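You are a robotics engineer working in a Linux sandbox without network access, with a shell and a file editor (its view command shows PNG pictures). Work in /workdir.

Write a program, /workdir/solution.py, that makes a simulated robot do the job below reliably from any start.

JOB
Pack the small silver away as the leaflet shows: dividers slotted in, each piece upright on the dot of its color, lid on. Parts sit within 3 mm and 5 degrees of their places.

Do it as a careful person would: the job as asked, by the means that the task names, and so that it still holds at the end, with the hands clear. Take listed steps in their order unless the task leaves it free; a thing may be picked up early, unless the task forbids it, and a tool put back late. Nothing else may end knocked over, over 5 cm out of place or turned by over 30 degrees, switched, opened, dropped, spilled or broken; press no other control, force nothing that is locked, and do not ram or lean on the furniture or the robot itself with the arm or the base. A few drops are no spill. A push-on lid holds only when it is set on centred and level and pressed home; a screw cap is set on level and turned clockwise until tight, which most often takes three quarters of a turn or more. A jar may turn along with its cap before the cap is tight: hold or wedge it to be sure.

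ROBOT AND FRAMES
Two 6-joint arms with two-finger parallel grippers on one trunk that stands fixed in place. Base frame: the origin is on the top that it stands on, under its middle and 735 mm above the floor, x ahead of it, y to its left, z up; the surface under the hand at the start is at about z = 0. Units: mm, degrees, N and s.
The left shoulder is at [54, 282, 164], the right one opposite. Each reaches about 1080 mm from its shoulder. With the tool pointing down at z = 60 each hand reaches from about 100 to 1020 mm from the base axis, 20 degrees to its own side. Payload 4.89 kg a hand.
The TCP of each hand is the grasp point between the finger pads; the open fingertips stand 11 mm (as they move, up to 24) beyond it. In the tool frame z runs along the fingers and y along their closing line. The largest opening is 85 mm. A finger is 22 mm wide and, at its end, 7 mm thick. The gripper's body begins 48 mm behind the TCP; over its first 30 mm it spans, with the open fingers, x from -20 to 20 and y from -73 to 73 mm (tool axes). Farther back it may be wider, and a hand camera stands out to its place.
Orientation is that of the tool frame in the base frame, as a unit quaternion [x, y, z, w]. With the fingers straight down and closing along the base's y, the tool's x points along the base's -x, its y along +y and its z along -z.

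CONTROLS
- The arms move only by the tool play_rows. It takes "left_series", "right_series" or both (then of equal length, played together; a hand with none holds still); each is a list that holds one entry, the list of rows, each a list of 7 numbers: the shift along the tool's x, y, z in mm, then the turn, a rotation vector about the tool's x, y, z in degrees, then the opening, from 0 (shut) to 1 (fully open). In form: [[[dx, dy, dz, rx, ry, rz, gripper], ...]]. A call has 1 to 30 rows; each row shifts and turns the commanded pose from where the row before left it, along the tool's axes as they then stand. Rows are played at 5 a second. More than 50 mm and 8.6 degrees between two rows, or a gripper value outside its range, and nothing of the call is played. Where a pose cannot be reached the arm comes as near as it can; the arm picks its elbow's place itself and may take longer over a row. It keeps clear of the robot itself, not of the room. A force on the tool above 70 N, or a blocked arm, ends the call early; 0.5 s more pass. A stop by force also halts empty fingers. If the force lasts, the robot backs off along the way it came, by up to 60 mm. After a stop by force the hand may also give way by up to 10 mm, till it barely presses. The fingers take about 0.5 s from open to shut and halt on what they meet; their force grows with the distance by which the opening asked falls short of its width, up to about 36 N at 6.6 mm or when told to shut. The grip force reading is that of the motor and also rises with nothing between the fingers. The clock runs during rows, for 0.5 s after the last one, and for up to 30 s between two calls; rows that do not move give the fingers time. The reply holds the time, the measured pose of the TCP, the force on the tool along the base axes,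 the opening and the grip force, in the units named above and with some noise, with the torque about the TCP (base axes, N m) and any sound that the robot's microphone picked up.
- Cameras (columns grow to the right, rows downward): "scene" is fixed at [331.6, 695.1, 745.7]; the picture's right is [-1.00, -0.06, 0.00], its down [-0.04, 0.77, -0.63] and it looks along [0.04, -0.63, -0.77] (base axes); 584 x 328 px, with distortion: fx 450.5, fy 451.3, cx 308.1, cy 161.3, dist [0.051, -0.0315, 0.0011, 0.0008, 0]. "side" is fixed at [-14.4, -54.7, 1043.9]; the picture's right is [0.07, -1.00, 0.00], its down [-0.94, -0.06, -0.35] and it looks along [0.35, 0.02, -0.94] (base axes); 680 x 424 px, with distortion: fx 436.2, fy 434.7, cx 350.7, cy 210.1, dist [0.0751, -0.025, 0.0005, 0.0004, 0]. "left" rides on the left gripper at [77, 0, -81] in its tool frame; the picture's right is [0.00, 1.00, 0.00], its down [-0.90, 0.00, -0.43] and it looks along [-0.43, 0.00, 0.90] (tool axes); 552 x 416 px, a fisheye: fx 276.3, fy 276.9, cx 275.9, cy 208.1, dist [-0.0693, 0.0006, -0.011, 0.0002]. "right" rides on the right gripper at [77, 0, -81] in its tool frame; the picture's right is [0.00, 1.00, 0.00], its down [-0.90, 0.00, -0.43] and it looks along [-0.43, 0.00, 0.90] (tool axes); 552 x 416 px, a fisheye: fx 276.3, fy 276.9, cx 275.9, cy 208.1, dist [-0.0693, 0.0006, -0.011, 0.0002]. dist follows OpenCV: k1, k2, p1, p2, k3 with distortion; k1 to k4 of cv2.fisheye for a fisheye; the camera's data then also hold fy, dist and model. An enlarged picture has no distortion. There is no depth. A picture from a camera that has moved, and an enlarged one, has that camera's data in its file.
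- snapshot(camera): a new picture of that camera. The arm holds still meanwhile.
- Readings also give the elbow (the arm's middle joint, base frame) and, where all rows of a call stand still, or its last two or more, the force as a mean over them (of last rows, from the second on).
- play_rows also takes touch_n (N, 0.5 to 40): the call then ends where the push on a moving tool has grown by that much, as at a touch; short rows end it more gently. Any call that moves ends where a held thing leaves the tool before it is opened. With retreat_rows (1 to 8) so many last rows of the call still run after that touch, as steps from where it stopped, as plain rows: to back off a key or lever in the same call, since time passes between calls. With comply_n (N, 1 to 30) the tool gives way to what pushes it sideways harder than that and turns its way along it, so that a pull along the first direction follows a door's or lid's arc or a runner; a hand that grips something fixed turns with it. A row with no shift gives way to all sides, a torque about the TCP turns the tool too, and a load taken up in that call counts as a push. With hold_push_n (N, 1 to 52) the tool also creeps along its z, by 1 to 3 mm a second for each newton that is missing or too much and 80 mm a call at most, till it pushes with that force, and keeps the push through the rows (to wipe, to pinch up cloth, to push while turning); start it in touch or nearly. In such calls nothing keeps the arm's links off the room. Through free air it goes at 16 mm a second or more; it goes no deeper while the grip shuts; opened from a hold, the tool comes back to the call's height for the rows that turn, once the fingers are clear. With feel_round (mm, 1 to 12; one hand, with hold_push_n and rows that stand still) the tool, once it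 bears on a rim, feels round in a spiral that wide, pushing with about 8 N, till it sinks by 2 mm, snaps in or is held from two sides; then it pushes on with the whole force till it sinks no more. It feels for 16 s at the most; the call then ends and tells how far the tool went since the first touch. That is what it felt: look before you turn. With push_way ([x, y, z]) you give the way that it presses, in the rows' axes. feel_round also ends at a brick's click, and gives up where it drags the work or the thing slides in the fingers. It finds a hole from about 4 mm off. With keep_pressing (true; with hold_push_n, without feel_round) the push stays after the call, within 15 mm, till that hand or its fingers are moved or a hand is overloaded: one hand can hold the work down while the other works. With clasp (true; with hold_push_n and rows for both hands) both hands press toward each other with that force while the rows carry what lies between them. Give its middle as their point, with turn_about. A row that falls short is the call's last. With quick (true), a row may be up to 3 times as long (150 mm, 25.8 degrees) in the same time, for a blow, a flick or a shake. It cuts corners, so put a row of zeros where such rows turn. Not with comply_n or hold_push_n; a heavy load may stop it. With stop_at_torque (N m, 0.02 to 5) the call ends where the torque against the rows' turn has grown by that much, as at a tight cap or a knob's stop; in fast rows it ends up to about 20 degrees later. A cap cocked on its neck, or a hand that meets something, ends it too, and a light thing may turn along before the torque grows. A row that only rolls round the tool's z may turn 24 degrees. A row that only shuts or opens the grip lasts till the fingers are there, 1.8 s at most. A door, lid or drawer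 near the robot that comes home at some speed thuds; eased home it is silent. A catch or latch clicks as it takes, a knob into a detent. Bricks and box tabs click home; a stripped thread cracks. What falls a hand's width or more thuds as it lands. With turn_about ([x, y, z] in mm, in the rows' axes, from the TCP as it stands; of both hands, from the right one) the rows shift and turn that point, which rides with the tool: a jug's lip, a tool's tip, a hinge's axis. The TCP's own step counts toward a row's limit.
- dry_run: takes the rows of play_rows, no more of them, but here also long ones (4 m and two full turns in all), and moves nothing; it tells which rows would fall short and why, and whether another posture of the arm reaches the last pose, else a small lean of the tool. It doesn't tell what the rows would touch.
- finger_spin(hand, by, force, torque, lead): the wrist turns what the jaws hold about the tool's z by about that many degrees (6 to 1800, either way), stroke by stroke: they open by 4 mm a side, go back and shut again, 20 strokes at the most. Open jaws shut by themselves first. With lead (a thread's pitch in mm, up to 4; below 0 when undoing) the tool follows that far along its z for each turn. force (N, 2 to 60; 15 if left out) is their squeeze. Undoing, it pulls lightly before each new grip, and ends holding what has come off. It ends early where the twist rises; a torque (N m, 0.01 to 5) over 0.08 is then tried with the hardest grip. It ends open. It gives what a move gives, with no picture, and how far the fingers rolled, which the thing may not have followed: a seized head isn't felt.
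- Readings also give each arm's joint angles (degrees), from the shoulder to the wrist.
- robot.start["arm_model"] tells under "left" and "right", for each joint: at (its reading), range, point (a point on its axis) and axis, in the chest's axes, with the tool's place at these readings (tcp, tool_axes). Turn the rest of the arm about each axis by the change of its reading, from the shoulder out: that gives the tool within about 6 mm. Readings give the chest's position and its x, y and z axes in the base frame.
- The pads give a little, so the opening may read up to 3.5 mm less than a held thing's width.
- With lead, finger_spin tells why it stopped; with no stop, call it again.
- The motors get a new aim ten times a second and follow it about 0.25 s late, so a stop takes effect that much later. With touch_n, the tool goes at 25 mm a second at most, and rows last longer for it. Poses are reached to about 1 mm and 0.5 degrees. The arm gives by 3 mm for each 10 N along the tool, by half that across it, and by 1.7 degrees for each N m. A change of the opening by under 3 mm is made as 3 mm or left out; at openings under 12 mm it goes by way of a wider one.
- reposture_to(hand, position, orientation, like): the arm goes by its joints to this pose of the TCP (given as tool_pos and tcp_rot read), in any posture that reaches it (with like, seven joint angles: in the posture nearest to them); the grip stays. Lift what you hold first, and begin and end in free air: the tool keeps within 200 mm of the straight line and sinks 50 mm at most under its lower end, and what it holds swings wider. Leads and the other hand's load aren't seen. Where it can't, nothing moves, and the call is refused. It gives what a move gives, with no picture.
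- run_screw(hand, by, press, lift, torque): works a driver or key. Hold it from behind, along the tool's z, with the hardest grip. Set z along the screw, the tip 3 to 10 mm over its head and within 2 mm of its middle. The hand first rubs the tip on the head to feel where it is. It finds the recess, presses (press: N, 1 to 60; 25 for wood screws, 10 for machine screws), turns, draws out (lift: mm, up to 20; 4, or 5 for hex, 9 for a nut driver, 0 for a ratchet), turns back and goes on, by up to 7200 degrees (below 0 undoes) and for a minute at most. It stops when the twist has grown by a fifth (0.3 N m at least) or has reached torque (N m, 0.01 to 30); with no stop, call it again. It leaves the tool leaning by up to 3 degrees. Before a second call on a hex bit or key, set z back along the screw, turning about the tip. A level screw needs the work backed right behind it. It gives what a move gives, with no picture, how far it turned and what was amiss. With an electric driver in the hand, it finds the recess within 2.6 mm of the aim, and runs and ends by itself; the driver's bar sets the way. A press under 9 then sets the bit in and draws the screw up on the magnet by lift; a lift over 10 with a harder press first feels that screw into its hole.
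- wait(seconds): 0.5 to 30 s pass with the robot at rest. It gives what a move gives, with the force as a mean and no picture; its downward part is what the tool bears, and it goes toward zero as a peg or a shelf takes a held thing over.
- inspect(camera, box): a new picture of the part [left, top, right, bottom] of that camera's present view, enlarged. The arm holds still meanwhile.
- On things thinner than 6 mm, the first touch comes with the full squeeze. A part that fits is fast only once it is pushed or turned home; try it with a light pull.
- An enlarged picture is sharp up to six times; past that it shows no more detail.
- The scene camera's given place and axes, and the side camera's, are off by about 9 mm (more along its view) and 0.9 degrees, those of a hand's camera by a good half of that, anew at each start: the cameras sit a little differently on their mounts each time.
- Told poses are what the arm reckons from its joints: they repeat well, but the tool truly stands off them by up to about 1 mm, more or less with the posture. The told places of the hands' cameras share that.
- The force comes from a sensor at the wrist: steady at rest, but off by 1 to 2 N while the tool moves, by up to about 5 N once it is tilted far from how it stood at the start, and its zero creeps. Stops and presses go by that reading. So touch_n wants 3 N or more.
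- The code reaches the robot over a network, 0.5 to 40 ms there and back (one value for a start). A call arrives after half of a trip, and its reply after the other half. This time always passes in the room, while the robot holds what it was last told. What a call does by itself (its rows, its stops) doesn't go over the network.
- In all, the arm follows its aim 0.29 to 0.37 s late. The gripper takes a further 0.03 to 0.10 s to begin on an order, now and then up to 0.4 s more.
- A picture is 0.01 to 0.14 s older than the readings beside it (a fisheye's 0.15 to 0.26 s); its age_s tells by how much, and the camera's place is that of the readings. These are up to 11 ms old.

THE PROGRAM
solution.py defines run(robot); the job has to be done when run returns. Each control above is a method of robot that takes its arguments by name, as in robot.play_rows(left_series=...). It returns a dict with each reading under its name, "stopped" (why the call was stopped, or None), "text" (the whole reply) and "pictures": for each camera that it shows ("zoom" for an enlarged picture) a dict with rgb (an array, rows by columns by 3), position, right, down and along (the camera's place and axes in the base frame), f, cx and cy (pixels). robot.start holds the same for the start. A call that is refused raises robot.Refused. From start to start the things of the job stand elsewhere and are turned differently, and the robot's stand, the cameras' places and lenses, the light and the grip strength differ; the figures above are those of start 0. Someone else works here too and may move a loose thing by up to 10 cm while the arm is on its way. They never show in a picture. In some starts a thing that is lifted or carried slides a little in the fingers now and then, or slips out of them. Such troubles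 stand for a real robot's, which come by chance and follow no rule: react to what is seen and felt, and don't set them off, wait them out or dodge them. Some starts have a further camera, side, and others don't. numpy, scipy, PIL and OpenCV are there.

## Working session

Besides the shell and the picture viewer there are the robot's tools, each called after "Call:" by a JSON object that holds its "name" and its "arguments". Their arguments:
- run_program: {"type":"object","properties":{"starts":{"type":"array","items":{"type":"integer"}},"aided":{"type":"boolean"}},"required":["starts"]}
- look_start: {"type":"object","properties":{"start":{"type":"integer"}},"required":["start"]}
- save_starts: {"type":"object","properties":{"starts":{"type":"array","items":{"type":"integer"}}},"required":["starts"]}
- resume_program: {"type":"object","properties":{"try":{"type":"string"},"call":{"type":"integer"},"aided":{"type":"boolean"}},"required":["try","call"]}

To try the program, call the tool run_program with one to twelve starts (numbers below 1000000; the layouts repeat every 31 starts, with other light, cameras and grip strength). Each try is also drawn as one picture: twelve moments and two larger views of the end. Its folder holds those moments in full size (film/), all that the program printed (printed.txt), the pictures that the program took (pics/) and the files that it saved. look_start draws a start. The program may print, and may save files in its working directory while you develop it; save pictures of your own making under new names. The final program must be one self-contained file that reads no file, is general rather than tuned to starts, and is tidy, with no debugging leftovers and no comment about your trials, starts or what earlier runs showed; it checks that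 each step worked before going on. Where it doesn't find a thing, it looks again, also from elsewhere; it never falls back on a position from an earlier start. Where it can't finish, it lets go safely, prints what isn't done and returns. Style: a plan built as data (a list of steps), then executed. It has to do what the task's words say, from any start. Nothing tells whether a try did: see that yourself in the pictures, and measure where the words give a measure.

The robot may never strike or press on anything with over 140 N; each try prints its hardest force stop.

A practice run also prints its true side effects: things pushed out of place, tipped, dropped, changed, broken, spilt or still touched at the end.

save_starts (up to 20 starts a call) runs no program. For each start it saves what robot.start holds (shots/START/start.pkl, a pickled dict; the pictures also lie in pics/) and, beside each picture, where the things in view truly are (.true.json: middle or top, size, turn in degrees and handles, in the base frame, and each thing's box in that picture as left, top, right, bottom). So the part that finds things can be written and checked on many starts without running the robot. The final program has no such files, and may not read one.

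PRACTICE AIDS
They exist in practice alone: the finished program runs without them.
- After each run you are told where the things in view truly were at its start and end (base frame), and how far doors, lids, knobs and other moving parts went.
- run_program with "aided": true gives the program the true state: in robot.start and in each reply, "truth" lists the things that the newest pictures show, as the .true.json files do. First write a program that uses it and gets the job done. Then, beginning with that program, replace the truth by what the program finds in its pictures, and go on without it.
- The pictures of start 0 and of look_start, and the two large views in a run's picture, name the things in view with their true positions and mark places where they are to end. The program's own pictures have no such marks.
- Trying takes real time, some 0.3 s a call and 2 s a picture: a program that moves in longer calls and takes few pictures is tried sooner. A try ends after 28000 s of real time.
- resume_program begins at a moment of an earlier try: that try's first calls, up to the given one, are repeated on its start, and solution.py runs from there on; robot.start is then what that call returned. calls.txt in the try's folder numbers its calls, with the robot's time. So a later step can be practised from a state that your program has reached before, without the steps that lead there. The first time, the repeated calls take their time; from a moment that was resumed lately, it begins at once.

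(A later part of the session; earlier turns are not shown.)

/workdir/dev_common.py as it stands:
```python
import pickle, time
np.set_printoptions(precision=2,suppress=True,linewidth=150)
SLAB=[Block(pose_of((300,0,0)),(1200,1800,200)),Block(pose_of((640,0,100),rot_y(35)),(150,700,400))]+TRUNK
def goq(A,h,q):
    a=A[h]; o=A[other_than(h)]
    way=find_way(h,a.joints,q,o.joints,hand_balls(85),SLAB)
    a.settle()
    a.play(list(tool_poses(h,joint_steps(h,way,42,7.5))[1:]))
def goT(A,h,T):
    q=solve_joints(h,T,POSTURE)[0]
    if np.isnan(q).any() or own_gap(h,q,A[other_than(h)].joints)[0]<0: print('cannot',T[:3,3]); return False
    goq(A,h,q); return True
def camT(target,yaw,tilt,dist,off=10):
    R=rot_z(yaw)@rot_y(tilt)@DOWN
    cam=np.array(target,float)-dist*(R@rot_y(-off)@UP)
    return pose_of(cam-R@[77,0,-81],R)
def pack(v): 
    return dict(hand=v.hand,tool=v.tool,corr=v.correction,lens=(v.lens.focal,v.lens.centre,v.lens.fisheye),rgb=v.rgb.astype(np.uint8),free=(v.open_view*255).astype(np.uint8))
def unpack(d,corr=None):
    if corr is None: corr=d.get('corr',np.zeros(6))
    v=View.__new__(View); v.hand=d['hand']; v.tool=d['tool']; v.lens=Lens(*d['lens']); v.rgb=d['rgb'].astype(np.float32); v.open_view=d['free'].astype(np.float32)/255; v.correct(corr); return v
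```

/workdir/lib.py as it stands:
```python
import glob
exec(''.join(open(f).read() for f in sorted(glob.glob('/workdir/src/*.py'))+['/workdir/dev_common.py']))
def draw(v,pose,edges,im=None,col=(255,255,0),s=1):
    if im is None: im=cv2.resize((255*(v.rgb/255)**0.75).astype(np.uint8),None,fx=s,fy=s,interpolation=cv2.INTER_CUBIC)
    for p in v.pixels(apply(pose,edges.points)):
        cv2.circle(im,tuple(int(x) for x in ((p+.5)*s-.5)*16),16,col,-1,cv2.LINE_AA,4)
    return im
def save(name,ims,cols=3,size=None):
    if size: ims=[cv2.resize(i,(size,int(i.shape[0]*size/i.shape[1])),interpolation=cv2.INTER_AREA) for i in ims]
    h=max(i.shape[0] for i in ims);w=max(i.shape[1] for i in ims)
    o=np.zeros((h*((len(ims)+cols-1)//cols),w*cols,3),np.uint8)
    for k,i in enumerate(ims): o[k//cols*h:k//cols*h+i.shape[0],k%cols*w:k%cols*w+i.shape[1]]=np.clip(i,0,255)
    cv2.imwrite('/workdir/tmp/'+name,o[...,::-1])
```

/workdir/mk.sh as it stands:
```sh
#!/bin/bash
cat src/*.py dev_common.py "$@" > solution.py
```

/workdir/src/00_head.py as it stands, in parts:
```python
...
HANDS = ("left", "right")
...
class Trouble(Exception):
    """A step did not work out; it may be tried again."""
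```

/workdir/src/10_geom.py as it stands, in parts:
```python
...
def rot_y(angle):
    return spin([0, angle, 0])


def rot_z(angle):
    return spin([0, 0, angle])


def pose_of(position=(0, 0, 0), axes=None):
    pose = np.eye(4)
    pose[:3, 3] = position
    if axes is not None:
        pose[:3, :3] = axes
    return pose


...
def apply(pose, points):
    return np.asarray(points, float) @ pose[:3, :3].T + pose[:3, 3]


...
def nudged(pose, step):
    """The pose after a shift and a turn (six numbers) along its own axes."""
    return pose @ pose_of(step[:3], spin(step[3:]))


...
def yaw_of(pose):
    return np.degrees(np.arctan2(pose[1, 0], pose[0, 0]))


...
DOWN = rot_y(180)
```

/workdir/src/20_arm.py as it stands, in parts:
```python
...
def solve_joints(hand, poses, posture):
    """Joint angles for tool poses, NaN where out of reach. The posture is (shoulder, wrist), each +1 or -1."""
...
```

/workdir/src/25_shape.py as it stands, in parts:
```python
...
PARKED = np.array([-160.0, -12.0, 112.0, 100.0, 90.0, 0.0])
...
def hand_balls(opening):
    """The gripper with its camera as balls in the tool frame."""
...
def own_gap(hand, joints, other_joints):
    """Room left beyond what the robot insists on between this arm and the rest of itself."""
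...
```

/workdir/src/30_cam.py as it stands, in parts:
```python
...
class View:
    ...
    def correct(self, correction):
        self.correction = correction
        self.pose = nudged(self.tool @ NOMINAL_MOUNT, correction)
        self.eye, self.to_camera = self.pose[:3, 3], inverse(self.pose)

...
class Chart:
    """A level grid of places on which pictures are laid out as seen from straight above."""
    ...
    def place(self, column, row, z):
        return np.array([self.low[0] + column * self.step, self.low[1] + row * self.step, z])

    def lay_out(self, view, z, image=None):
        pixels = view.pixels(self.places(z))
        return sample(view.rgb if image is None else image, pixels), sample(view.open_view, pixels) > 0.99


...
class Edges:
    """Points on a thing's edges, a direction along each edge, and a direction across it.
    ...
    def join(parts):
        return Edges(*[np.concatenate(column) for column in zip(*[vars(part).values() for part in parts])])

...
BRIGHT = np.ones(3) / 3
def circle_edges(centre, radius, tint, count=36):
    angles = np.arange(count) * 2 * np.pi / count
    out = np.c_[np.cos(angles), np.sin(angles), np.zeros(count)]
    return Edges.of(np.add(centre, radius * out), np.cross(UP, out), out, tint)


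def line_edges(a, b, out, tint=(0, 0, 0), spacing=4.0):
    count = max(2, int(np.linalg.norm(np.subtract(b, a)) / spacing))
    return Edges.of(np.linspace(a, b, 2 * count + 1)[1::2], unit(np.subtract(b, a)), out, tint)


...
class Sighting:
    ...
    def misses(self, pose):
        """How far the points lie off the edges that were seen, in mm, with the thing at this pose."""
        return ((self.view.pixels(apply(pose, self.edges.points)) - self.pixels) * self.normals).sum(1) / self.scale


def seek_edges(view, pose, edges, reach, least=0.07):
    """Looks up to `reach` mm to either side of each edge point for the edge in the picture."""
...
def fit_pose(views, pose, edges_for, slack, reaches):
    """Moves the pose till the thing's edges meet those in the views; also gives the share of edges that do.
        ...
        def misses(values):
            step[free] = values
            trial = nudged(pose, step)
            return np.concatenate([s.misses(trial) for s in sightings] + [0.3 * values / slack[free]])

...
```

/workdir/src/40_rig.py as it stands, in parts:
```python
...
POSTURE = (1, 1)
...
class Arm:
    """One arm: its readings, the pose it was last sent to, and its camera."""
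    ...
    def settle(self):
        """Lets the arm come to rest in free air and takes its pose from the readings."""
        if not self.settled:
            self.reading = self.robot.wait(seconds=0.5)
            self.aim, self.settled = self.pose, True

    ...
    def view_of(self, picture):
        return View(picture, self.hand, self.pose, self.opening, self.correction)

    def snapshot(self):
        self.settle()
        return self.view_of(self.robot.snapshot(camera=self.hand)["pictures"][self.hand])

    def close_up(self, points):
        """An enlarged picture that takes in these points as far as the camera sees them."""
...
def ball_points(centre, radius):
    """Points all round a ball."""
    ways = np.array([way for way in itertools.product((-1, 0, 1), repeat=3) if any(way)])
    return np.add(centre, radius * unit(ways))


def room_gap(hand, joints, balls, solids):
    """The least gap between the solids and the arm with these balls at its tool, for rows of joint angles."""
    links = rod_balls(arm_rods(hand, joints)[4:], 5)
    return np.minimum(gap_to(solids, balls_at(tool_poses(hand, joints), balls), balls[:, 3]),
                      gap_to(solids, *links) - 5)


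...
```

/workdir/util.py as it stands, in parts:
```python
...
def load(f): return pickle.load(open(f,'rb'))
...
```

View /workdir/tmp/a.png

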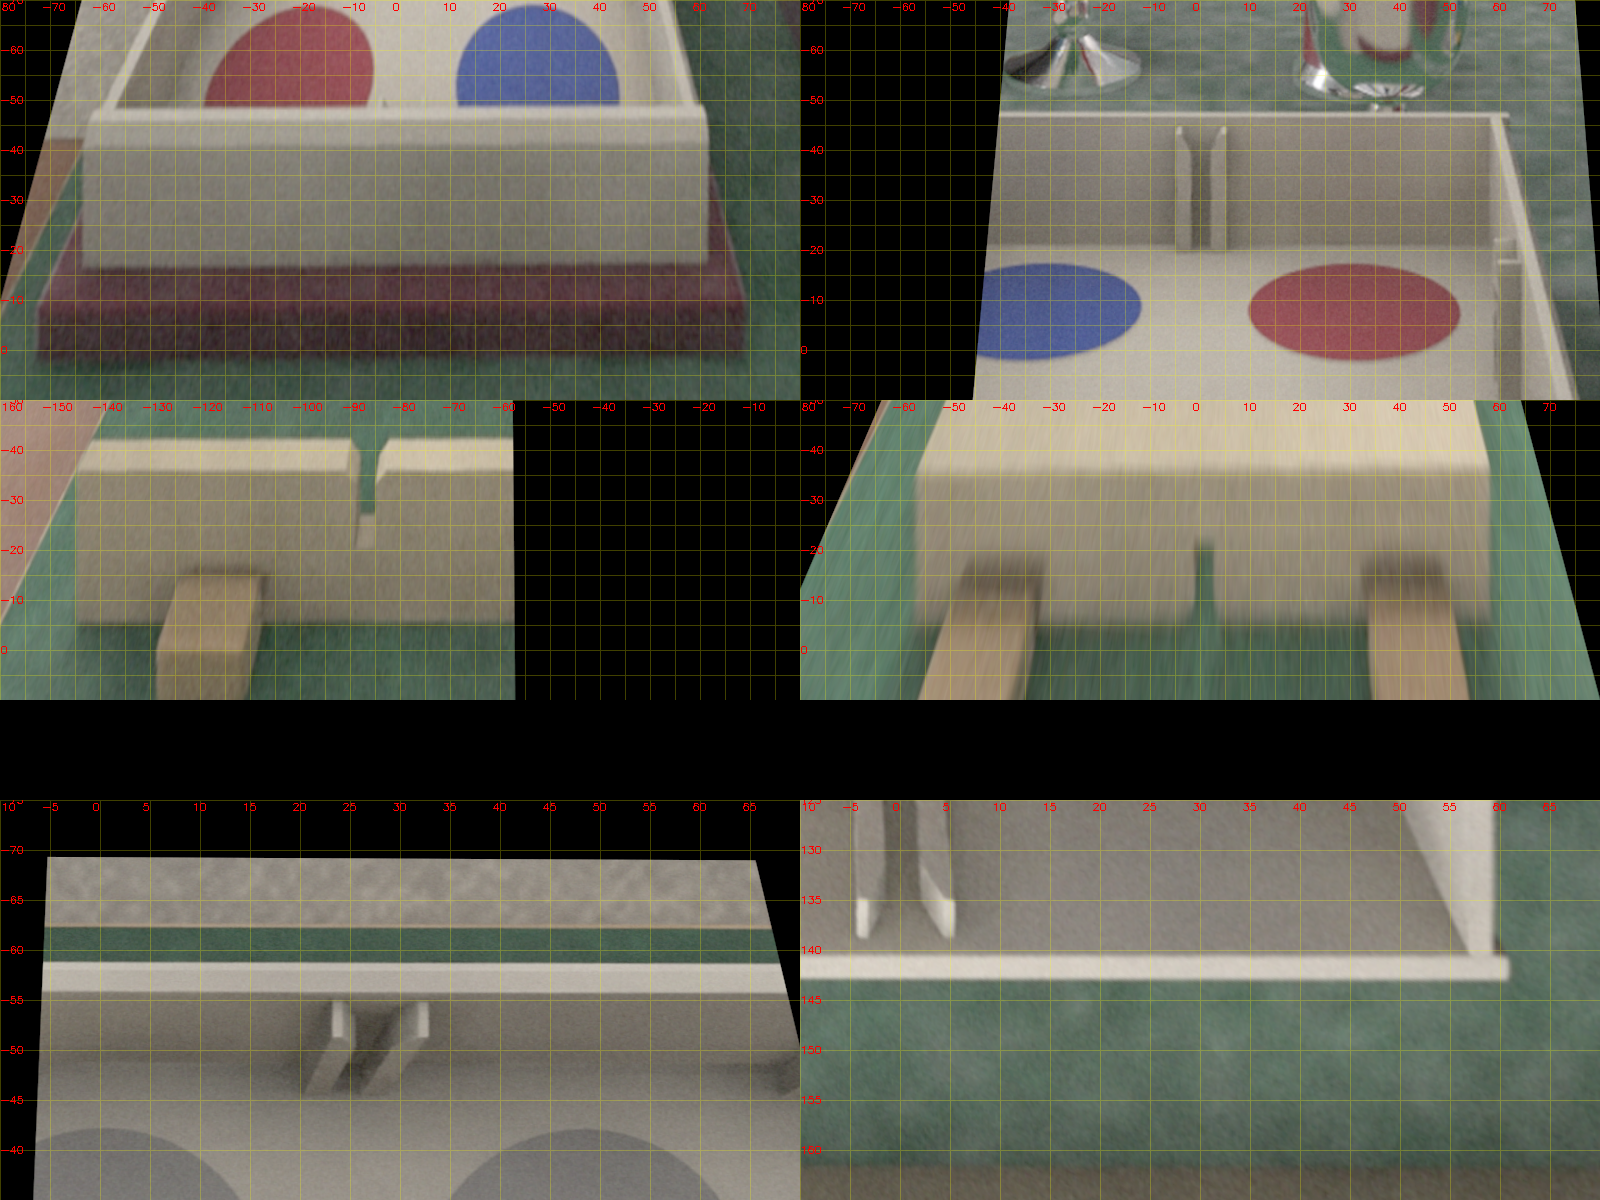

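```bash
cd /workdir; cat > t5.py <<'E'
from lib import *
def model(px,py,r): return Edges.join([circle_edges((i*px,j*py,0),r,BRIGHT*-1) for i in (-.5,.5) for j in range(-2,3)])
def rect(a,b,h,t): return Edges.join([line_edges((s*a,-b+5,h),(s*a,b-5,h),(s,0,0),t) for s in(-1,1)]+[line_edges((-a+5,s*b,h),(a-5,s*b,h),(0,s,0),t) for s in(-1,1)])
for run in ('009_start0','009_start1'):
  D=pickle.load(open(f'runs/{run}/views.pkl','rb'))
  for hand in HANDS:
   V=[unpack(d) for d in D if d['hand']==hand]
   E=model(60,58,19.9); S=[];Ps=[]
   for v in V:
        P,sh=fit_pose([v],pose_of((235,47,18)),lambda v,p:E,(9,9,9,1,1,1),(9,9,5,3,1.5)); Ps.append(P)
   for name,x0,t in (('in',(58,145,26),-BRIGHT),('out',(61,148,26),BRIGHT)):
     x=np.array(x0,float)
     for reach in (2,1.5,1):
       E=rect(*x,t); S=[seek_edges(v,P,E,reach,0.04) for v,P in zip(V,Ps)]
       base=[s.edges.points.copy() for s in S]; xx=x.copy()
       def f(x):
          out=[]
          for s,b,P in zip(S,base,Ps):
              s.edges.points=b+np.abs(s.edges.out)*np.sign(b)*[x[0]-xx[0],x[1]-xx[1],0]+[0,0,x[2]-xx[2]]; out.append(s.misses(P))
          return np.concatenate(out)
       x=least_squares(f,x,loss='cauchy',f_scale=.3).x
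     print(run,hand,name,x,np.median(np.abs(f(x))).round(2))
E
python t5.py
cat > t4.py <<'E'
def run(robot):
    A={h:Arm(robot,h) for h in HANDS}; out={'cal':[],'survey':[],'close':[],'lid':[]}
    truth={}
    def note(r):
        for t in r.get('truth',[]): truth[t['name'],tuple(np.round(np.array(t['centre'])/8))]=t
    note(robot.start)
    lid=[t for t in truth.values() if 'lid' in t['name']][0]; by=lid['centre'][1]
    h='right'; a=A[h]
    goq(A,'left',PARKED)
    for yaw,tilt,dist in ((0,0,230),(0,20,300),(70,0,300),(-70,0,300),(150,0,230),(0,-20,200)):
        if goT(A,h,camT([235,by,20],yaw,tilt,dist)): out['cal'].append(pack(a.close_up([[235+i,by+j,20] for i in (-70,70) for j in (-150,150)])))
    orig=robot.snapshot
    for x,y,z in ((330,200,380),(330,-50,380),(400,-300,350),(250,-300,350),(130,-130,330),(140,50,330)):
        for yaw,tilt in ((0,25),(0,15),(0,35),(40,25),(90,25)):
            R=rot_z(yaw)@rot_y(tilt)@DOWN
            if goT(A,h,pose_of(np.array([x,y,z])-R@[77,0,-81],R)):
                a.settle(); r=robot.snapshot(camera=h); note(r); out['survey'].append((pack(a.view_of(r['pictures'][h])),r['truth'])); break
    out['truth']=list(truth.values())
    rng=np.random.default_rng(int(abs(robot.start['left_tool_pos'][0])))
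    things=[t for t in truth.values() if t['name'] in('cordial cup','salt cellar','pepper pot')]
    pick=[t for t in things if t['tilt']>5]+[[t for t in things if t['name']==n][rng.integers(2)] for n in ('cordial cup','salt cellar','pepper pot')]
    for t in pick:
        vs=[]
        for k in range(60):
            T=camT(t['centre'],rng.uniform(-180,180),rng.choice([-20,0,10,20]) if len(vs) else 10,rng.uniform(230,300),10)
            q=solve_joints(h,T,POSTURE)
            if np.isnan(q).any() or own_gap(h,q,PARKED)[0]<3 or room_gap(h,q,hand_balls(85),SLAB)[0]<10: continue
            goT(A,h,T); vs.append(pack(a.close_up(ball_points(t['centre'],55))))
            if len(vs)==3: break
        out['close'].append((t,vs))
    pickle.dump(out,open('views.pkl','wb'))
E
sed -i "s/print('cannot',T\[:3,3\]); //" dev_common.py; ./mk.sh t4.py
```

```text
009_start0 left in [ 57.94 145.11  25.24] 0.14
009_start0 left out [ 60.8  147.81  25.72] 0.21
009_start0 right in [ 57.99 145.03  25.45] 0.1
009_start0 right out [ 60.71 147.71  25.38] 0.16
009_start1 left in [ 57.98 145.09  25.3 ] 0.1
009_start1 left out [ 61.99 149.11  22.9 ] 0.25
009_start1 right in [ 57.96 145.07  25.35] 0.12
009_start1 right out [ 60.95 148.05  25.23] 0.23
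```

Call:
{"name": "run_program", "arguments": {"starts": [3,10,12,15,29,6], "aided": true}}

```text
start 3: the program ran to its end; ended at 112 s after 74 calls; force stops 0; side effects: none; picture: runs/010_start3/film.png
truly, at the start (base frame, mm): long divider middle [315.0, 257.0, 23.0], turned 0.0 degrees; short divider middle [240.0, 317.0, 23.0], turned 0.0 degrees; short divider middle [240.0, 377.0, 23.0], turned 0.0 degrees; short divider middle [390.0, 317.0, 23.0], turned 0.0 degrees; short divider middle [390.0, 377.0, 23.0], turned 0.0 degrees; salt cellar middle [135.0, -169.0, 27.0], turned 180.0 degrees; cordial cup middle [101.0, 71.0, 28.0], turned 50.0 degrees; cordial cup middle [374.0, -234.0, 36.0], turned 119.0 degrees; cordial cup middle [351.0, -158.0, 36.0], turned -90.0 degrees; pepper pot middle [237.0, -199.0, 36.0], turned -119.0 degrees; pepper pot middle [394.0, -310.0, 36.0], turned -86.0 degrees; cordial cup middle [213.0, -262.0, 36.0], turned -5.0 degrees; cordial cup middle [178.0, -336.0, 36.0], turned 33.0 degrees; cordial cup middle [302.0, -235.0, 36.0], turned -65.0 degrees; salt cellar middle [429.0, -158.0, 32.0], turned -90.0 degrees; storage box lid middle [403.0, 47.0, 52.0], turned -90.0 degrees
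truly, at the end (base frame, mm): long divider middle [315.0, 257.0, 23.0], turned 0.0 degrees; short divider middle [240.0, 317.0, 23.0], turned 0.0 degrees; short divider middle [240.0, 377.0, 23.0], turned 0.0 degrees; short divider middle [390.0, 317.0, 23.0], turned 0.0 degrees; short divider middle [390.0, 377.0, 23.0], turned 0.0 degrees; salt cellar middle [135.0, -169.0, 27.0], turned 180.0 degrees; cordial cup middle [101.0, 71.0, 28.0], turned 50.0 degrees; cordial cup middle [374.0, -234.0, 36.0], turned 119.0 degrees; cordial cup middle [351.0, -158.0, 36.0], turned -90.0 degrees; pepper pot middle [237.0, -199.0, 36.0], turned -119.0 degrees; pepper pot middle [394.0, -310.0, 36.0], turned -86.0 degrees; cordial cup middle [213.0, -262.0, 36.0], turned -5.0 degrees; cordial cup middle [178.0, -336.0, 36.0], turned 33.0 degrees; cordial cup middle [302.0, -235.0, 36.0], turned -65.0 degrees; salt cellar middle [429.0, -158.0, 32.0], turned -90.0 degrees; storage box lid middle [403.0, 47.0, 52.0], turned -90.0 degrees

start 10: the program ran to its end; ended at 149 s after 87 calls; force stops 0; side effects: none; picture: runs/010_start10/film.png
truly, at the start (base frame, mm): long divider middle [315.0, 257.0, 23.0], turned 0.0 degrees; short divider middle [240.0, 317.0, 23.0], turned 0.0 degrees; short divider middle [240.0, 377.0, 23.0], turned 0.0 degrees; short divider middle [390.0, 317.0, 23.0], turned 0.0 degrees; short divider middle [390.0, 377.0, 23.0], turned 0.0 degrees; salt cellar middle [226.0, -219.0, 32.0], turned -172.0 degrees; cordial cup middle [170.0, -172.0, 36.0], turned -2.0 degrees; cordial cup middle [506.0, -299.0, 18.0], turned -103.0 degrees; cordial cup middle [369.0, -148.0, 36.0], turned -47.0 degrees; pepper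 pot middle [57.0, -207.0, 28.0], turned 169.0 degrees; pepper pot middle [384.0, -344.0, 36.0], turned 17.0 degrees; cordial cup middle [203.0, -293.0, 36.0], turned 135.0 degrees; cordial cup middle [242.0, -388.0, 18.0], turned -172.0 degrees; cordial cup middle [293.0, -161.0, 36.0], turned -48.0 degrees; salt cellar middle [429.0, -158.0, 32.0], turned -90.0 degrees; storage box lid middle [403.0, 47.0, 52.0], turned -90.0 degrees
truly, at the end (base frame, mm): long divider middle [315.0, 257.0, 23.0], turned 0.0 degrees; short divider middle [240.0, 317.0, 23.0], turned 0.0 degrees; short divider middle [240.0, 377.0, 23.0], turned 0.0 degrees; short divider middle [390.0, 317.0, 23.0], turned 0.0 degrees; short divider middle [390.0, 377.0, 23.0], turned 0.0 degrees; salt cellar middle [226.0, -219.0, 32.0], turned -172.0 degrees; cordial cup middle [170.0, -172.0, 36.0], turned -2.0 degrees; cordial cup middle [506.0, -299.0, 18.0], turned -103.0 degrees; cordial cup middle [369.0, -148.0, 36.0], turned -47.0 degrees; pepper pot middle [57.0, -207.0, 28.0], turned 169.0 degrees; pepper pot middle [384.0, -344.0, 36.0], turned 17.0 degrees; cordial cup middle [203.0, -293.0, 36.0], turned 135.0 degrees; cordial cup middle [242.0, -388.0, 18.0], turned -172.0 degrees; cordial cup middle [293.0, -161.0, 36.0], turned -48.0 degrees; salt cellar middle [429.0, -158.0, 32.0], turned -90.0 degrees; storage box lid middle [403.0, 47.0, 52.0], turned -90.0 degrees

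start 12: the program ran to its end; ended at 138 s after 92 calls; force stops 0; side effects: none; picture: runs/010_start12/film.png
truly, at the start (base frame, mm): long divider middle [315.0, 257.0, 23.0], turned 0.0 degrees; short divider middle [240.0, 317.0, 23.0], turned 0.0 degrees; short divider middle [240.0, 377.0, 23.0], turned 0.0 degrees; short divider middle [390.0, 317.0, 23.0], turned 0.0 degrees; short divider middle [390.0, 377.0, 23.0], turned 0.0 degrees; salt cellar middle [232.0, -212.0, 32.0], turned -2.0 degrees; cordial cup middle [112.0, 159.0, 28.0], turned 69.0 degrees; cordial cup middle [527.0, -252.0, 19.0], turned 87.0 degrees; cordial cup middle [351.0, -158.0, 36.0], turned -90.0 degrees; pepper pot middle [229.0, -141.0, 36.0], turned 6.0 degrees; pepper pot middle [458.0, -305.0, 36.0], turned -156.0 degrees; cordial cup middle [116.0, -282.0, 18.0], turned -95.0 degrees; cordial cup middle [168.0, -347.0, 36.0], turned 22.0 degrees; cordial cup middle [116.0, -159.0, 19.0], turned -87.0 degrees; salt cellar middle [429.0, -158.0, 32.0], turned -90.0 degrees; storage box lid middle [403.0, 47.0, 52.0], turned -90.0 degrees
truly, at the end (base frame, mm): long divider middle [315.0, 257.0, 23.0], turned 0.0 degrees; short divider middle [240.0, 317.0, 23.0], turned 0.0 degrees; short divider middle [240.0, 377.0, 23.0], turned 0.0 degrees; short divider middle [390.0, 317.0, 23.0], turned 0.0 degrees; short divider middle [390.0, 377.0, 23.0], turned 0.0 degrees; salt cellar middle [232.0, -212.0, 32.0], turned -2.0 degrees; cordial cup middle [112.0, 159.0, 28.0], turned 69.0 degrees; cordial cup middle [527.0, -252.0, 19.0], turned 87.0 degrees; cordial cup middle [351.0, -158.0, 36.0], turned -90.0 degrees; pepper pot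 middle [229.0, -141.0, 36.0], turned 6.0 degrees; pepper pot middle [458.0, -305.0, 36.0], turned -156.0 degrees; cordial cup middle [116.0, -282.0, 18.0], turned -95.0 degrees; cordial cup middle [168.0, -347.0, 36.0], turned 22.0 degrees; cordial cup middle [116.0, -159.0, 19.0], turned -87.0 degrees; salt cellar middle [429.0, -158.0, 32.0], turned -90.0 degrees; storage box lid middle [403.0, 47.0, 52.0], turned -90.0 degrees

start 15: the program ran to its end; ended at 151 s after 87 calls; force stops 0; side effects: none; picture: runs/010_start15/film.png
truly, at the start (base frame, mm): long divider middle [315.0, 257.0, 23.0], turned 0.0 degrees; short divider middle [240.0, 317.0, 23.0], turned 0.0 degrees; short divider middle [240.0, 377.0, 23.0], turned 0.0 degrees; short divider middle [390.0, 317.0, 23.0], turned 0.0 degrees; short divider middle [390.0, 377.0, 23.0], turned 0.0 degrees; salt cellar middle [217.0, -244.0, 32.0], turned -40.0 degrees; cordial cup middle [81.0, -92.0, 28.0], turned -168.0 degrees; cordial cup middle [428.0, -327.0, 36.0], turned -135.0 degrees; cordial cup middle [351.0, -158.0, 36.0], turned -90.0 degrees; pepper pot middle [139.0, -225.0, 32.0], turned -9.0 degrees; pepper pot middle [314.0, -344.0, 36.0], turned 71.0 degrees; cordial cup middle [109.0, -285.0, 18.0], turned 79.0 degrees; cordial cup middle [248.0, -312.0, 36.0], turned -141.0 degrees; cordial cup middle [222.0, -143.0, 36.0], turned 11.0 degrees; salt cellar middle [425.0, -178.0, 32.0], turned -135.0 degrees; storage box lid middle [403.0, 47.0, 52.0], turned -90.0 degrees
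truly, at the end (base frame, mm): long divider middle [315.0, 257.0, 23.0], turned 0.0 degrees; short divider middle [240.0, 317.0, 23.0], turned 0.0 degrees; short divider middle [240.0, 377.0, 23.0], turned 0.0 degrees; short divider middle [390.0, 317.0, 23.0], turned 0.0 degrees; short divider middle [390.0, 377.0, 23.0], turned 0.0 degrees; salt cellar middle [217.0, -244.0, 32.0], turned -40.0 degrees; cordial cup middle [81.0, -92.0, 28.0], turned -168.0 degrees; cordial cup middle [428.0, -327.0, 36.0], turned -135.0 degrees; cordial cup middle [351.0, -158.0, 36.0], turned -90.0 degrees; pepper pot middle [139.0, -225.0, 32.0], turned -9.0 degrees; pepper pot middle [314.0, -344.0, 36.0], turned 71.0 degrees; cordial cup middle [109.0, -285.0, 18.0], turned 79.0 degrees; cordial cup middle [248.0, -312.0, 36.0], turned -141.0 degrees; cordial cup middle [222.0, -143.0, 36.0], turned 11.0 degrees; salt cellar middle [425.0, -178.0, 32.0], turned -135.0 degrees; storage box lid middle [403.0, 47.0, 52.0], turned -90.0 degrees

start 29: the program ran to its end; ended at 141 s after 85 calls; force stops 0; side effects: none; picture: runs/010_start29/film.png
truly, at the start (base frame, mm): long divider middle [315.0, 207.0, 23.0], turned 0.0 degrees; short divider middle [240.0, 267.0, 23.0], turned 0.0 degrees; short divider middle [240.0, 327.0, 23.0], turned 0.0 degrees; short divider middle [390.0, 267.0, 23.0], turned 0.0 degrees; short divider middle [390.0, 327.0, 23.0], turned 0.0 degrees; salt cellar middle [11.0, -225.0, 24.0], turned -7.0 degrees; cordial cup middle [225.0, -340.0, 36.0], turned -164.0 degrees; cordial cup middle [405.0, -320.0, 36.0], turned 41.0 degrees; cordial cup middle [361.0, -218.0, 36.0], turned -68.0 degrees; pepper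 pot middle [36.0, -128.0, 28.0], turned -161.0 degrees; pepper pot middle [523.0, -412.0, 17.0], turned 64.0 degrees; cordial cup middle [283.0, -205.0, 36.0], turned -95.0 degrees; cordial cup middle [260.0, -456.0, 18.0], turned 1.0 degrees; cordial cup middle [301.0, -281.0, 36.0], turned 23.0 degrees; salt cellar middle [429.0, -208.0, 32.0], turned -90.0 degrees; storage box lid middle [403.0, -3.0, 52.0], turned -90.0 degrees
truly, at the end (base frame, mm): long divider middle [315.0, 207.0, 23.0], turned 0.0 degrees; short divider middle [240.0, 267.0, 23.0], turned 0.0 degrees; short divider middle [240.0, 327.0, 23.0], turned 0.0 degrees; short divider middle [390.0, 267.0, 23.0], turned 0.0 degrees; short divider middle [390.0, 327.0, 23.0], turned 0.0 degrees; salt cellar middle [11.0, -225.0, 24.0], turned -7.0 degrees; cordial cup middle [225.0, -340.0, 36.0], turned -164.0 degrees; cordial cup middle [405.0, -320.0, 36.0], turned 41.0 degrees; cordial cup middle [361.0, -218.0, 36.0], turned -68.0 degrees; pepper pot middle [36.0, -128.0, 28.0], turned -161.0 degrees; pepper pot middle [523.0, -412.0, 17.0], turned 64.0 degrees; cordial cup middle [283.0, -205.0, 36.0], turned -95.0 degrees; cordial cup middle [260.0, -456.0, 18.0], turned 1.0 degrees; cordial cup middle [301.0, -281.0, 36.0], turned 23.0 degrees; salt cellar middle [429.0, -208.0, 32.0], turned -90.0 degrees; storage box lid middle [403.0, -3.0, 52.0], turned -90.0 degrees

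start 6: the program ran to its end; ended at 136 s after 84 calls; force stops 0; side effects: none; picture: runs/010_start6/film.png
truly, at the start (base frame, mm): long divider middle [315.0, 157.0, 23.0], turned 0.0 degrees; short divider middle [240.0, 217.0, 23.0], turned 0.0 degrees; short divider middle [240.0, 277.0, 23.0], turned 0.0 degrees; short divider middle [390.0, 217.0, 23.0], turned 0.0 degrees; short divider middle [390.0, 277.0, 23.0], turned 0.0 degrees; salt cellar middle [66.0, -168.0, 24.0], turned 119.0 degrees; cordial cup middle [103.0, -97.0, 28.0], turned 76.0 degrees; cordial cup middle [407.0, -372.0, 36.0], turned -87.0 degrees; cordial cup middle [367.0, -258.0, 36.0], turned -67.0 degrees; pepper pot middle [-5.0, -226.0, 28.0], turned -98.0 degrees; pepper pot middle [435.0, -470.0, 32.0], turned 103.0 degrees; cordial cup middle [271.0, -256.0, 36.0], turned -114.0 degrees; cordial cup middle [211.0, -483.0, 19.0], turned 168.0 degrees; cordial cup middle [324.0, -346.0, 36.0], turned -137.0 degrees; salt cellar middle [432.0, -274.0, 32.0], turned -96.0 degrees; storage box lid middle [403.0, -53.0, 52.0], turned -90.0 degrees
truly, at the end (base frame, mm): long divider middle [315.0, 157.0, 23.0], turned 0.0 degrees; short divider middle [240.0, 217.0, 23.0], turned 0.0 degrees; short divider middle [240.0, 277.0, 23.0], turned 0.0 degrees; short divider middle [390.0, 217.0, 23.0], turned 0.0 degrees; short divider middle [390.0, 277.0, 23.0], turned 0.0 degrees; salt cellar middle [66.0, -168.0, 24.0], turned 119.0 degrees; cordial cup middle [103.0, -97.0, 28.0], turned 76.0 degrees; cordial cup middle [407.0, -372.0, 36.0], turned -87.0 degrees; cordial cup middle [367.0, -258.0, 36.0], turned -67.0 degrees; pepper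 pot middle [-5.0, -226.0, 28.0], turned -98.0 degrees; pepper pot middle [435.0, -470.0, 32.0], turned 103.0 degrees; cordial cup middle [271.0, -256.0, 36.0], turned -114.0 degrees; cordial cup middle [211.0, -483.0, 19.0], turned 168.0 degrees; cordial cup middle [324.0, -346.0, 36.0], turned -137.0 degrees; salt cellar middle [432.0, -274.0, 32.0], turned -96.0 degrees; storage box lid middle [403.0, -53.0, 52.0], turned -90.0 degrees
```

```bash
cd /workdir; cat > src/50_box.py <<'E'
# ---------------------------------------------------------------- the box
# Its frame lies in the middle of its floor, with y along its length.

MAT_Z, FLOOR_Z, RIM_HEIGHT, BOX_INSIDE, DOT_RADIUS = 8.0, 20.0, 25.4, (116.0, 290.0), 20.0
DOTS = np.array([(60.0 * i, 58.0 * j, 0.0) for j in range(-2, 3) for i in (-0.5, 0.5)])
DOT_EDGES = Edges.join([circle_edges(dot, DOT_RADIUS, -BRIGHT) for dot in DOTS])
TABLE = Chart((-110, -640), (640, 560), 2.0)


def rectangle_edges(half_x, half_y, z, tint=(0, 0, 0), spacing=4.0):
    return Edges.join(
        [line_edges((s * half_x, 5 - half_y, z), (s * half_x, half_y - 5, z), (s, 0, 0), tint, spacing) for s in (-1, 1)]
        + [line_edges((5 - half_x, s * half_y, z), (half_x - 5, s * half_y, z), (0, s, 0), tint, spacing) for s in (-1, 1)])


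RIM_EDGES = rectangle_edges(BOX_INSIDE[0] / 2, BOX_INSIDE[1] / 2, RIM_HEIGHT, -BRIGHT)


def stencil(chart, yaw, reach):
    """The x and y of a square patch of the chart in the frame of a thing turned by yaw."""
    ticks = np.arange(-int(reach / chart.step), int(reach / chart.step) + 1) * chart.step
    return np.moveaxis(np.dstack(np.meshgrid(ticks, ticks)) @ rot_z(yaw)[:2, :2], 2, 0)


def correlate(image, kernel):
    return cv2.filter2D(image.astype(np.float32), -1, kernel.astype(np.float32), borderType=cv2.BORDER_CONSTANT)


def spot_box(view):
    """The box's rough pose by the pattern of its dots, or None."""
    colours, shown = TABLE.lay_out(view, FLOOR_Z)
    pale = np.log(colours.min(2) + 10)
    pale = np.clip(pale - cv2.GaussianBlur(pale, (0, 0), 20 / TABLE.step), -0.25, 0.25) * shown
    best = (0.55, None)
    for yaw in range(-88, 92, 4):
        x, y = stencil(TABLE, yaw, 150)
        inside = (np.abs(x) < 52) & (np.abs(y) < 139)
        floor = np.min([np.hypot(x - dot[0], y - dot[1]) for dot in DOTS], 0) > DOT_RADIUS
        kernel = (floor - floor[inside].mean()) * inside
        score = correlate(pale, kernel) / np.sqrt((correlate(pale ** 2, inside) + 10) * (kernel ** 2).sum())
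        row, column = np.unravel_index(score.argmax(), score.shape)
        if score[row, column] > best[0]:
            best = (score[row, column], pose_of(TABLE.place(column, row, FLOOR_Z), rot_z(yaw)))
    return best[1]


def calibrate(views, box):
    """Finds how the camera truly sits on its hand, and the box's pose, from views of the dots."""
    sightings = []
    for view in views:
        seen, share = fit_pose([view], box, lambda *_: DOT_EDGES, (12, 12, 12, 1, 1, 2), (9, 9, 9, 5, 3, 1.5))
        if share > 0.5:
            sightings.append(seek_edges(view, seen, DOT_EDGES, 1.2))
    if len(sightings) < 4:
        raise Trouble("too few views show the dots")

    def box_at(values):
        return nudged(box, [*values[6:9], 0, 0, values[9]])

    def misses(values):
        for sighting in sightings:
            sighting.view.correct(values[:6].copy())
        height = box_at(values)[2, 3] - FLOOR_Z
        return np.concatenate([0.1 * s.misses(box_at(values)) for s in sightings] + [values[:3] / 100, [0.3 * height]])

    fit = least_squares(misses, np.r_[views[0].correction, np.zeros(4)], loss="soft_l1", f_scale=0.1)
    if 10 * np.median(np.abs(fit.fun)) > 0.45:
        raise Trouble("the views of the dots do not agree")
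    return fit.x[:6], box_at(fit.x)


def read_dots(view, box):
    """The floor's colour, and for each dot the kind of piece that belongs on it."""
    def colour(places):
        return np.median(view.colours(apply(box, places)), 0)

    floor = colour([(0, y, 0) for y in range(-120, 121, 8)])
    kinds = []
    for dot in DOTS:
        red, green, blue = colour(dot + circle_edges((0, 0, 0), 8, BRIGHT).points) / floor
        kinds.append("pepper pot" if red > 1.6 * green else "salt cellar" if blue > 1.6 * green else "cup")
    return floor, kinds


E
cat > t5.py <<'E'
from lib import *
import os
for s in (3,10,12,15,29,6):
    D=pickle.load(open(f'runs/010_start{s}/views.pkl','rb'))
    t=time.time(); sv=[unpack(d) for d,_ in D['survey']]
    b=spot_box(sv[1]); t1=time.time()-t
    V=[unpack(d) for d in D['cal']]
    c,box=calibrate(V,b); print(s,len(sv),b[:3,3],c,box[:3,3],round(yaw_of(box),2),round(t1,1),round(time.time()-t,1),read_dots(V[0],box)[0],[k[0] for k in read_dots(V[0],box)[1]])
    for d in D['cal']+[d for d,_ in D['survey']]+[d for _,vs in D['close'] for d in vs]: d['corr']=c
    D['box']=box; D['floor']=read_dots(V[0],box)[0]
    os.makedirs('data',exist_ok=True); pickle.dump(D,open(f'data/d{s}.pkl','wb'))
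D=pickle.load(open('data/d12.pkl','rb'))
save('a.png',[d['rgb']*(0.6+0.4*d['free'][...,None]/255) for d,_ in D['survey']],3)
E
python t5.py
```

```text
3 6 [230.  46.  20.] [ 0.76 -1.92  2.75 -0.57 -0.1   0.43] [235.09  47.32  20.3 ] -0.3 1.6 2.0 [172.02 173.6  168.19] ['s', 'p', 'c', 'c', 'c', 'c', 'c', 'c', 'p', 's']
10 6 [234.  42.  20.] [ 4.9   0.39  1.82  0.03  0.03 -0.11] [235.45  47.09  20.38] -0.05 1.6 2.1 [224.53 204.84 174.16] ['s', 'p', 'c', 'c', 'c', 'c', 'c', 'c', 'p', 's']
12 6 [228.  48.  20.] [ 0.52  2.75  4.89 -0.24 -0.23 -0.05] [235.15  46.76  19.82] -0.04 1.6 2.1 [188.53 171.02 148.34] ['s', 'p', 'c', 'c', 'c', 'c', 'c', 'c', 'p', 's']
15 6 [224.  52.  20.] [-0.63  4.    8.89 -0.58 -0.53  0.21] [235.02  47.28  20.05] -0.37 1.6 2.3 [148.78 145.49 132.19] ['s', 'p', 'c', 'c', 'c', 'c', 'c', 'c', 'p', 's']
29 6 [238.  -8.  20.] [ 3.5  -4.18 -4.21  0.02 -0.07  0.49] [234.9   -3.21  20.34] -0.26 1.6 2.2 [166.23 161.71 149.28] ['s', 'p', 'c', 'c', 'c', 'c', 'c', 'c', 'p', 's']
6 6 [232. -54.  20.] [ 5.7   2.4   3.09  0.27 -0.86  0.29] [235.84 -52.98  20.15] -0.24 1.5 2.1 [180.09 179.03 170.09] ['s', 'p', 'c', 'c', 'c', 'c', 'c', 'c', 'p', 's']
```

View /workdir/tmp/a.png

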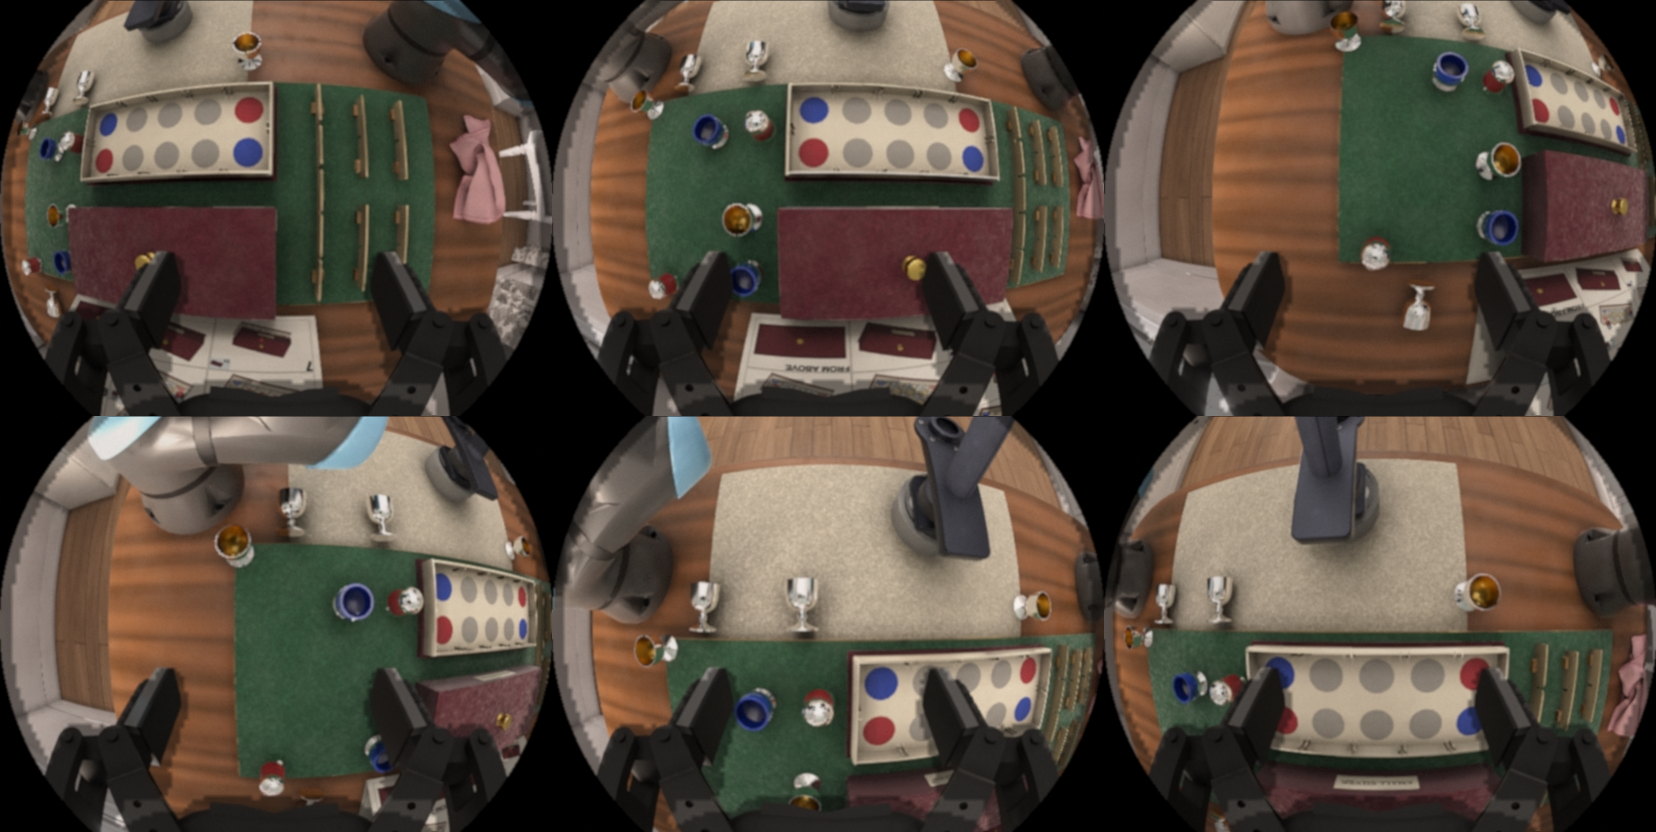

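```bash
cd /workdir; cat > t5.py <<'E'
from lib import *
ims=[]
for s in (3,12,29,6,15):
    D=pickle.load(open(f'data/d{s}.pkl','rb'))
    for t,vs in D['close']:
        if t['tilt']>5 or s==3: ims+=[d['rgb'] for d in vs]; print(s,t['name'],t['centre'],t['yaw'],t['tilt'],len(vs))
save('a.png',ims[:36],6,280)
E
python t5.py
```

```text
3 salt cellar [135.0, -169.0, 27.0] 180.0 14 3
3 cordial cup [101.0, 71.0, 28.0] 50.0 0 3
3 salt cellar [429.0, -158.0, 32.0] -90.0 0 3
3 pepper pot [394.0, -310.0, 36.0] -86.0 0 3
12 cordial cup [527.0, -252.0, 19.0] 87.0 89 3
12 cordial cup [116.0, -282.0, 18.0] -95.0 89 3
12 cordial cup [116.0, -159.0, 19.0] -87.0 89 3
29 pepper pot [523.0, -412.0, 17.0] 64.0 94 3
29 cordial cup [260.0, -456.0, 18.0] 1.0 89 3
29 pepper pot [523.0, -412.0, 17.0] 64.0 94 3
6 pepper pot [435.0, -470.0, 32.0] 103.0 17 3
6 cordial cup [211.0, -483.0, 19.0] 168.0 89 3
6 pepper pot [435.0, -470.0, 32.0] 103.0 17 3
15 pepper pot [139.0, -225.0, 32.0] -9.0 17 3
15 cordial cup [109.0, -285.0, 18.0] 79.0 89 3
```

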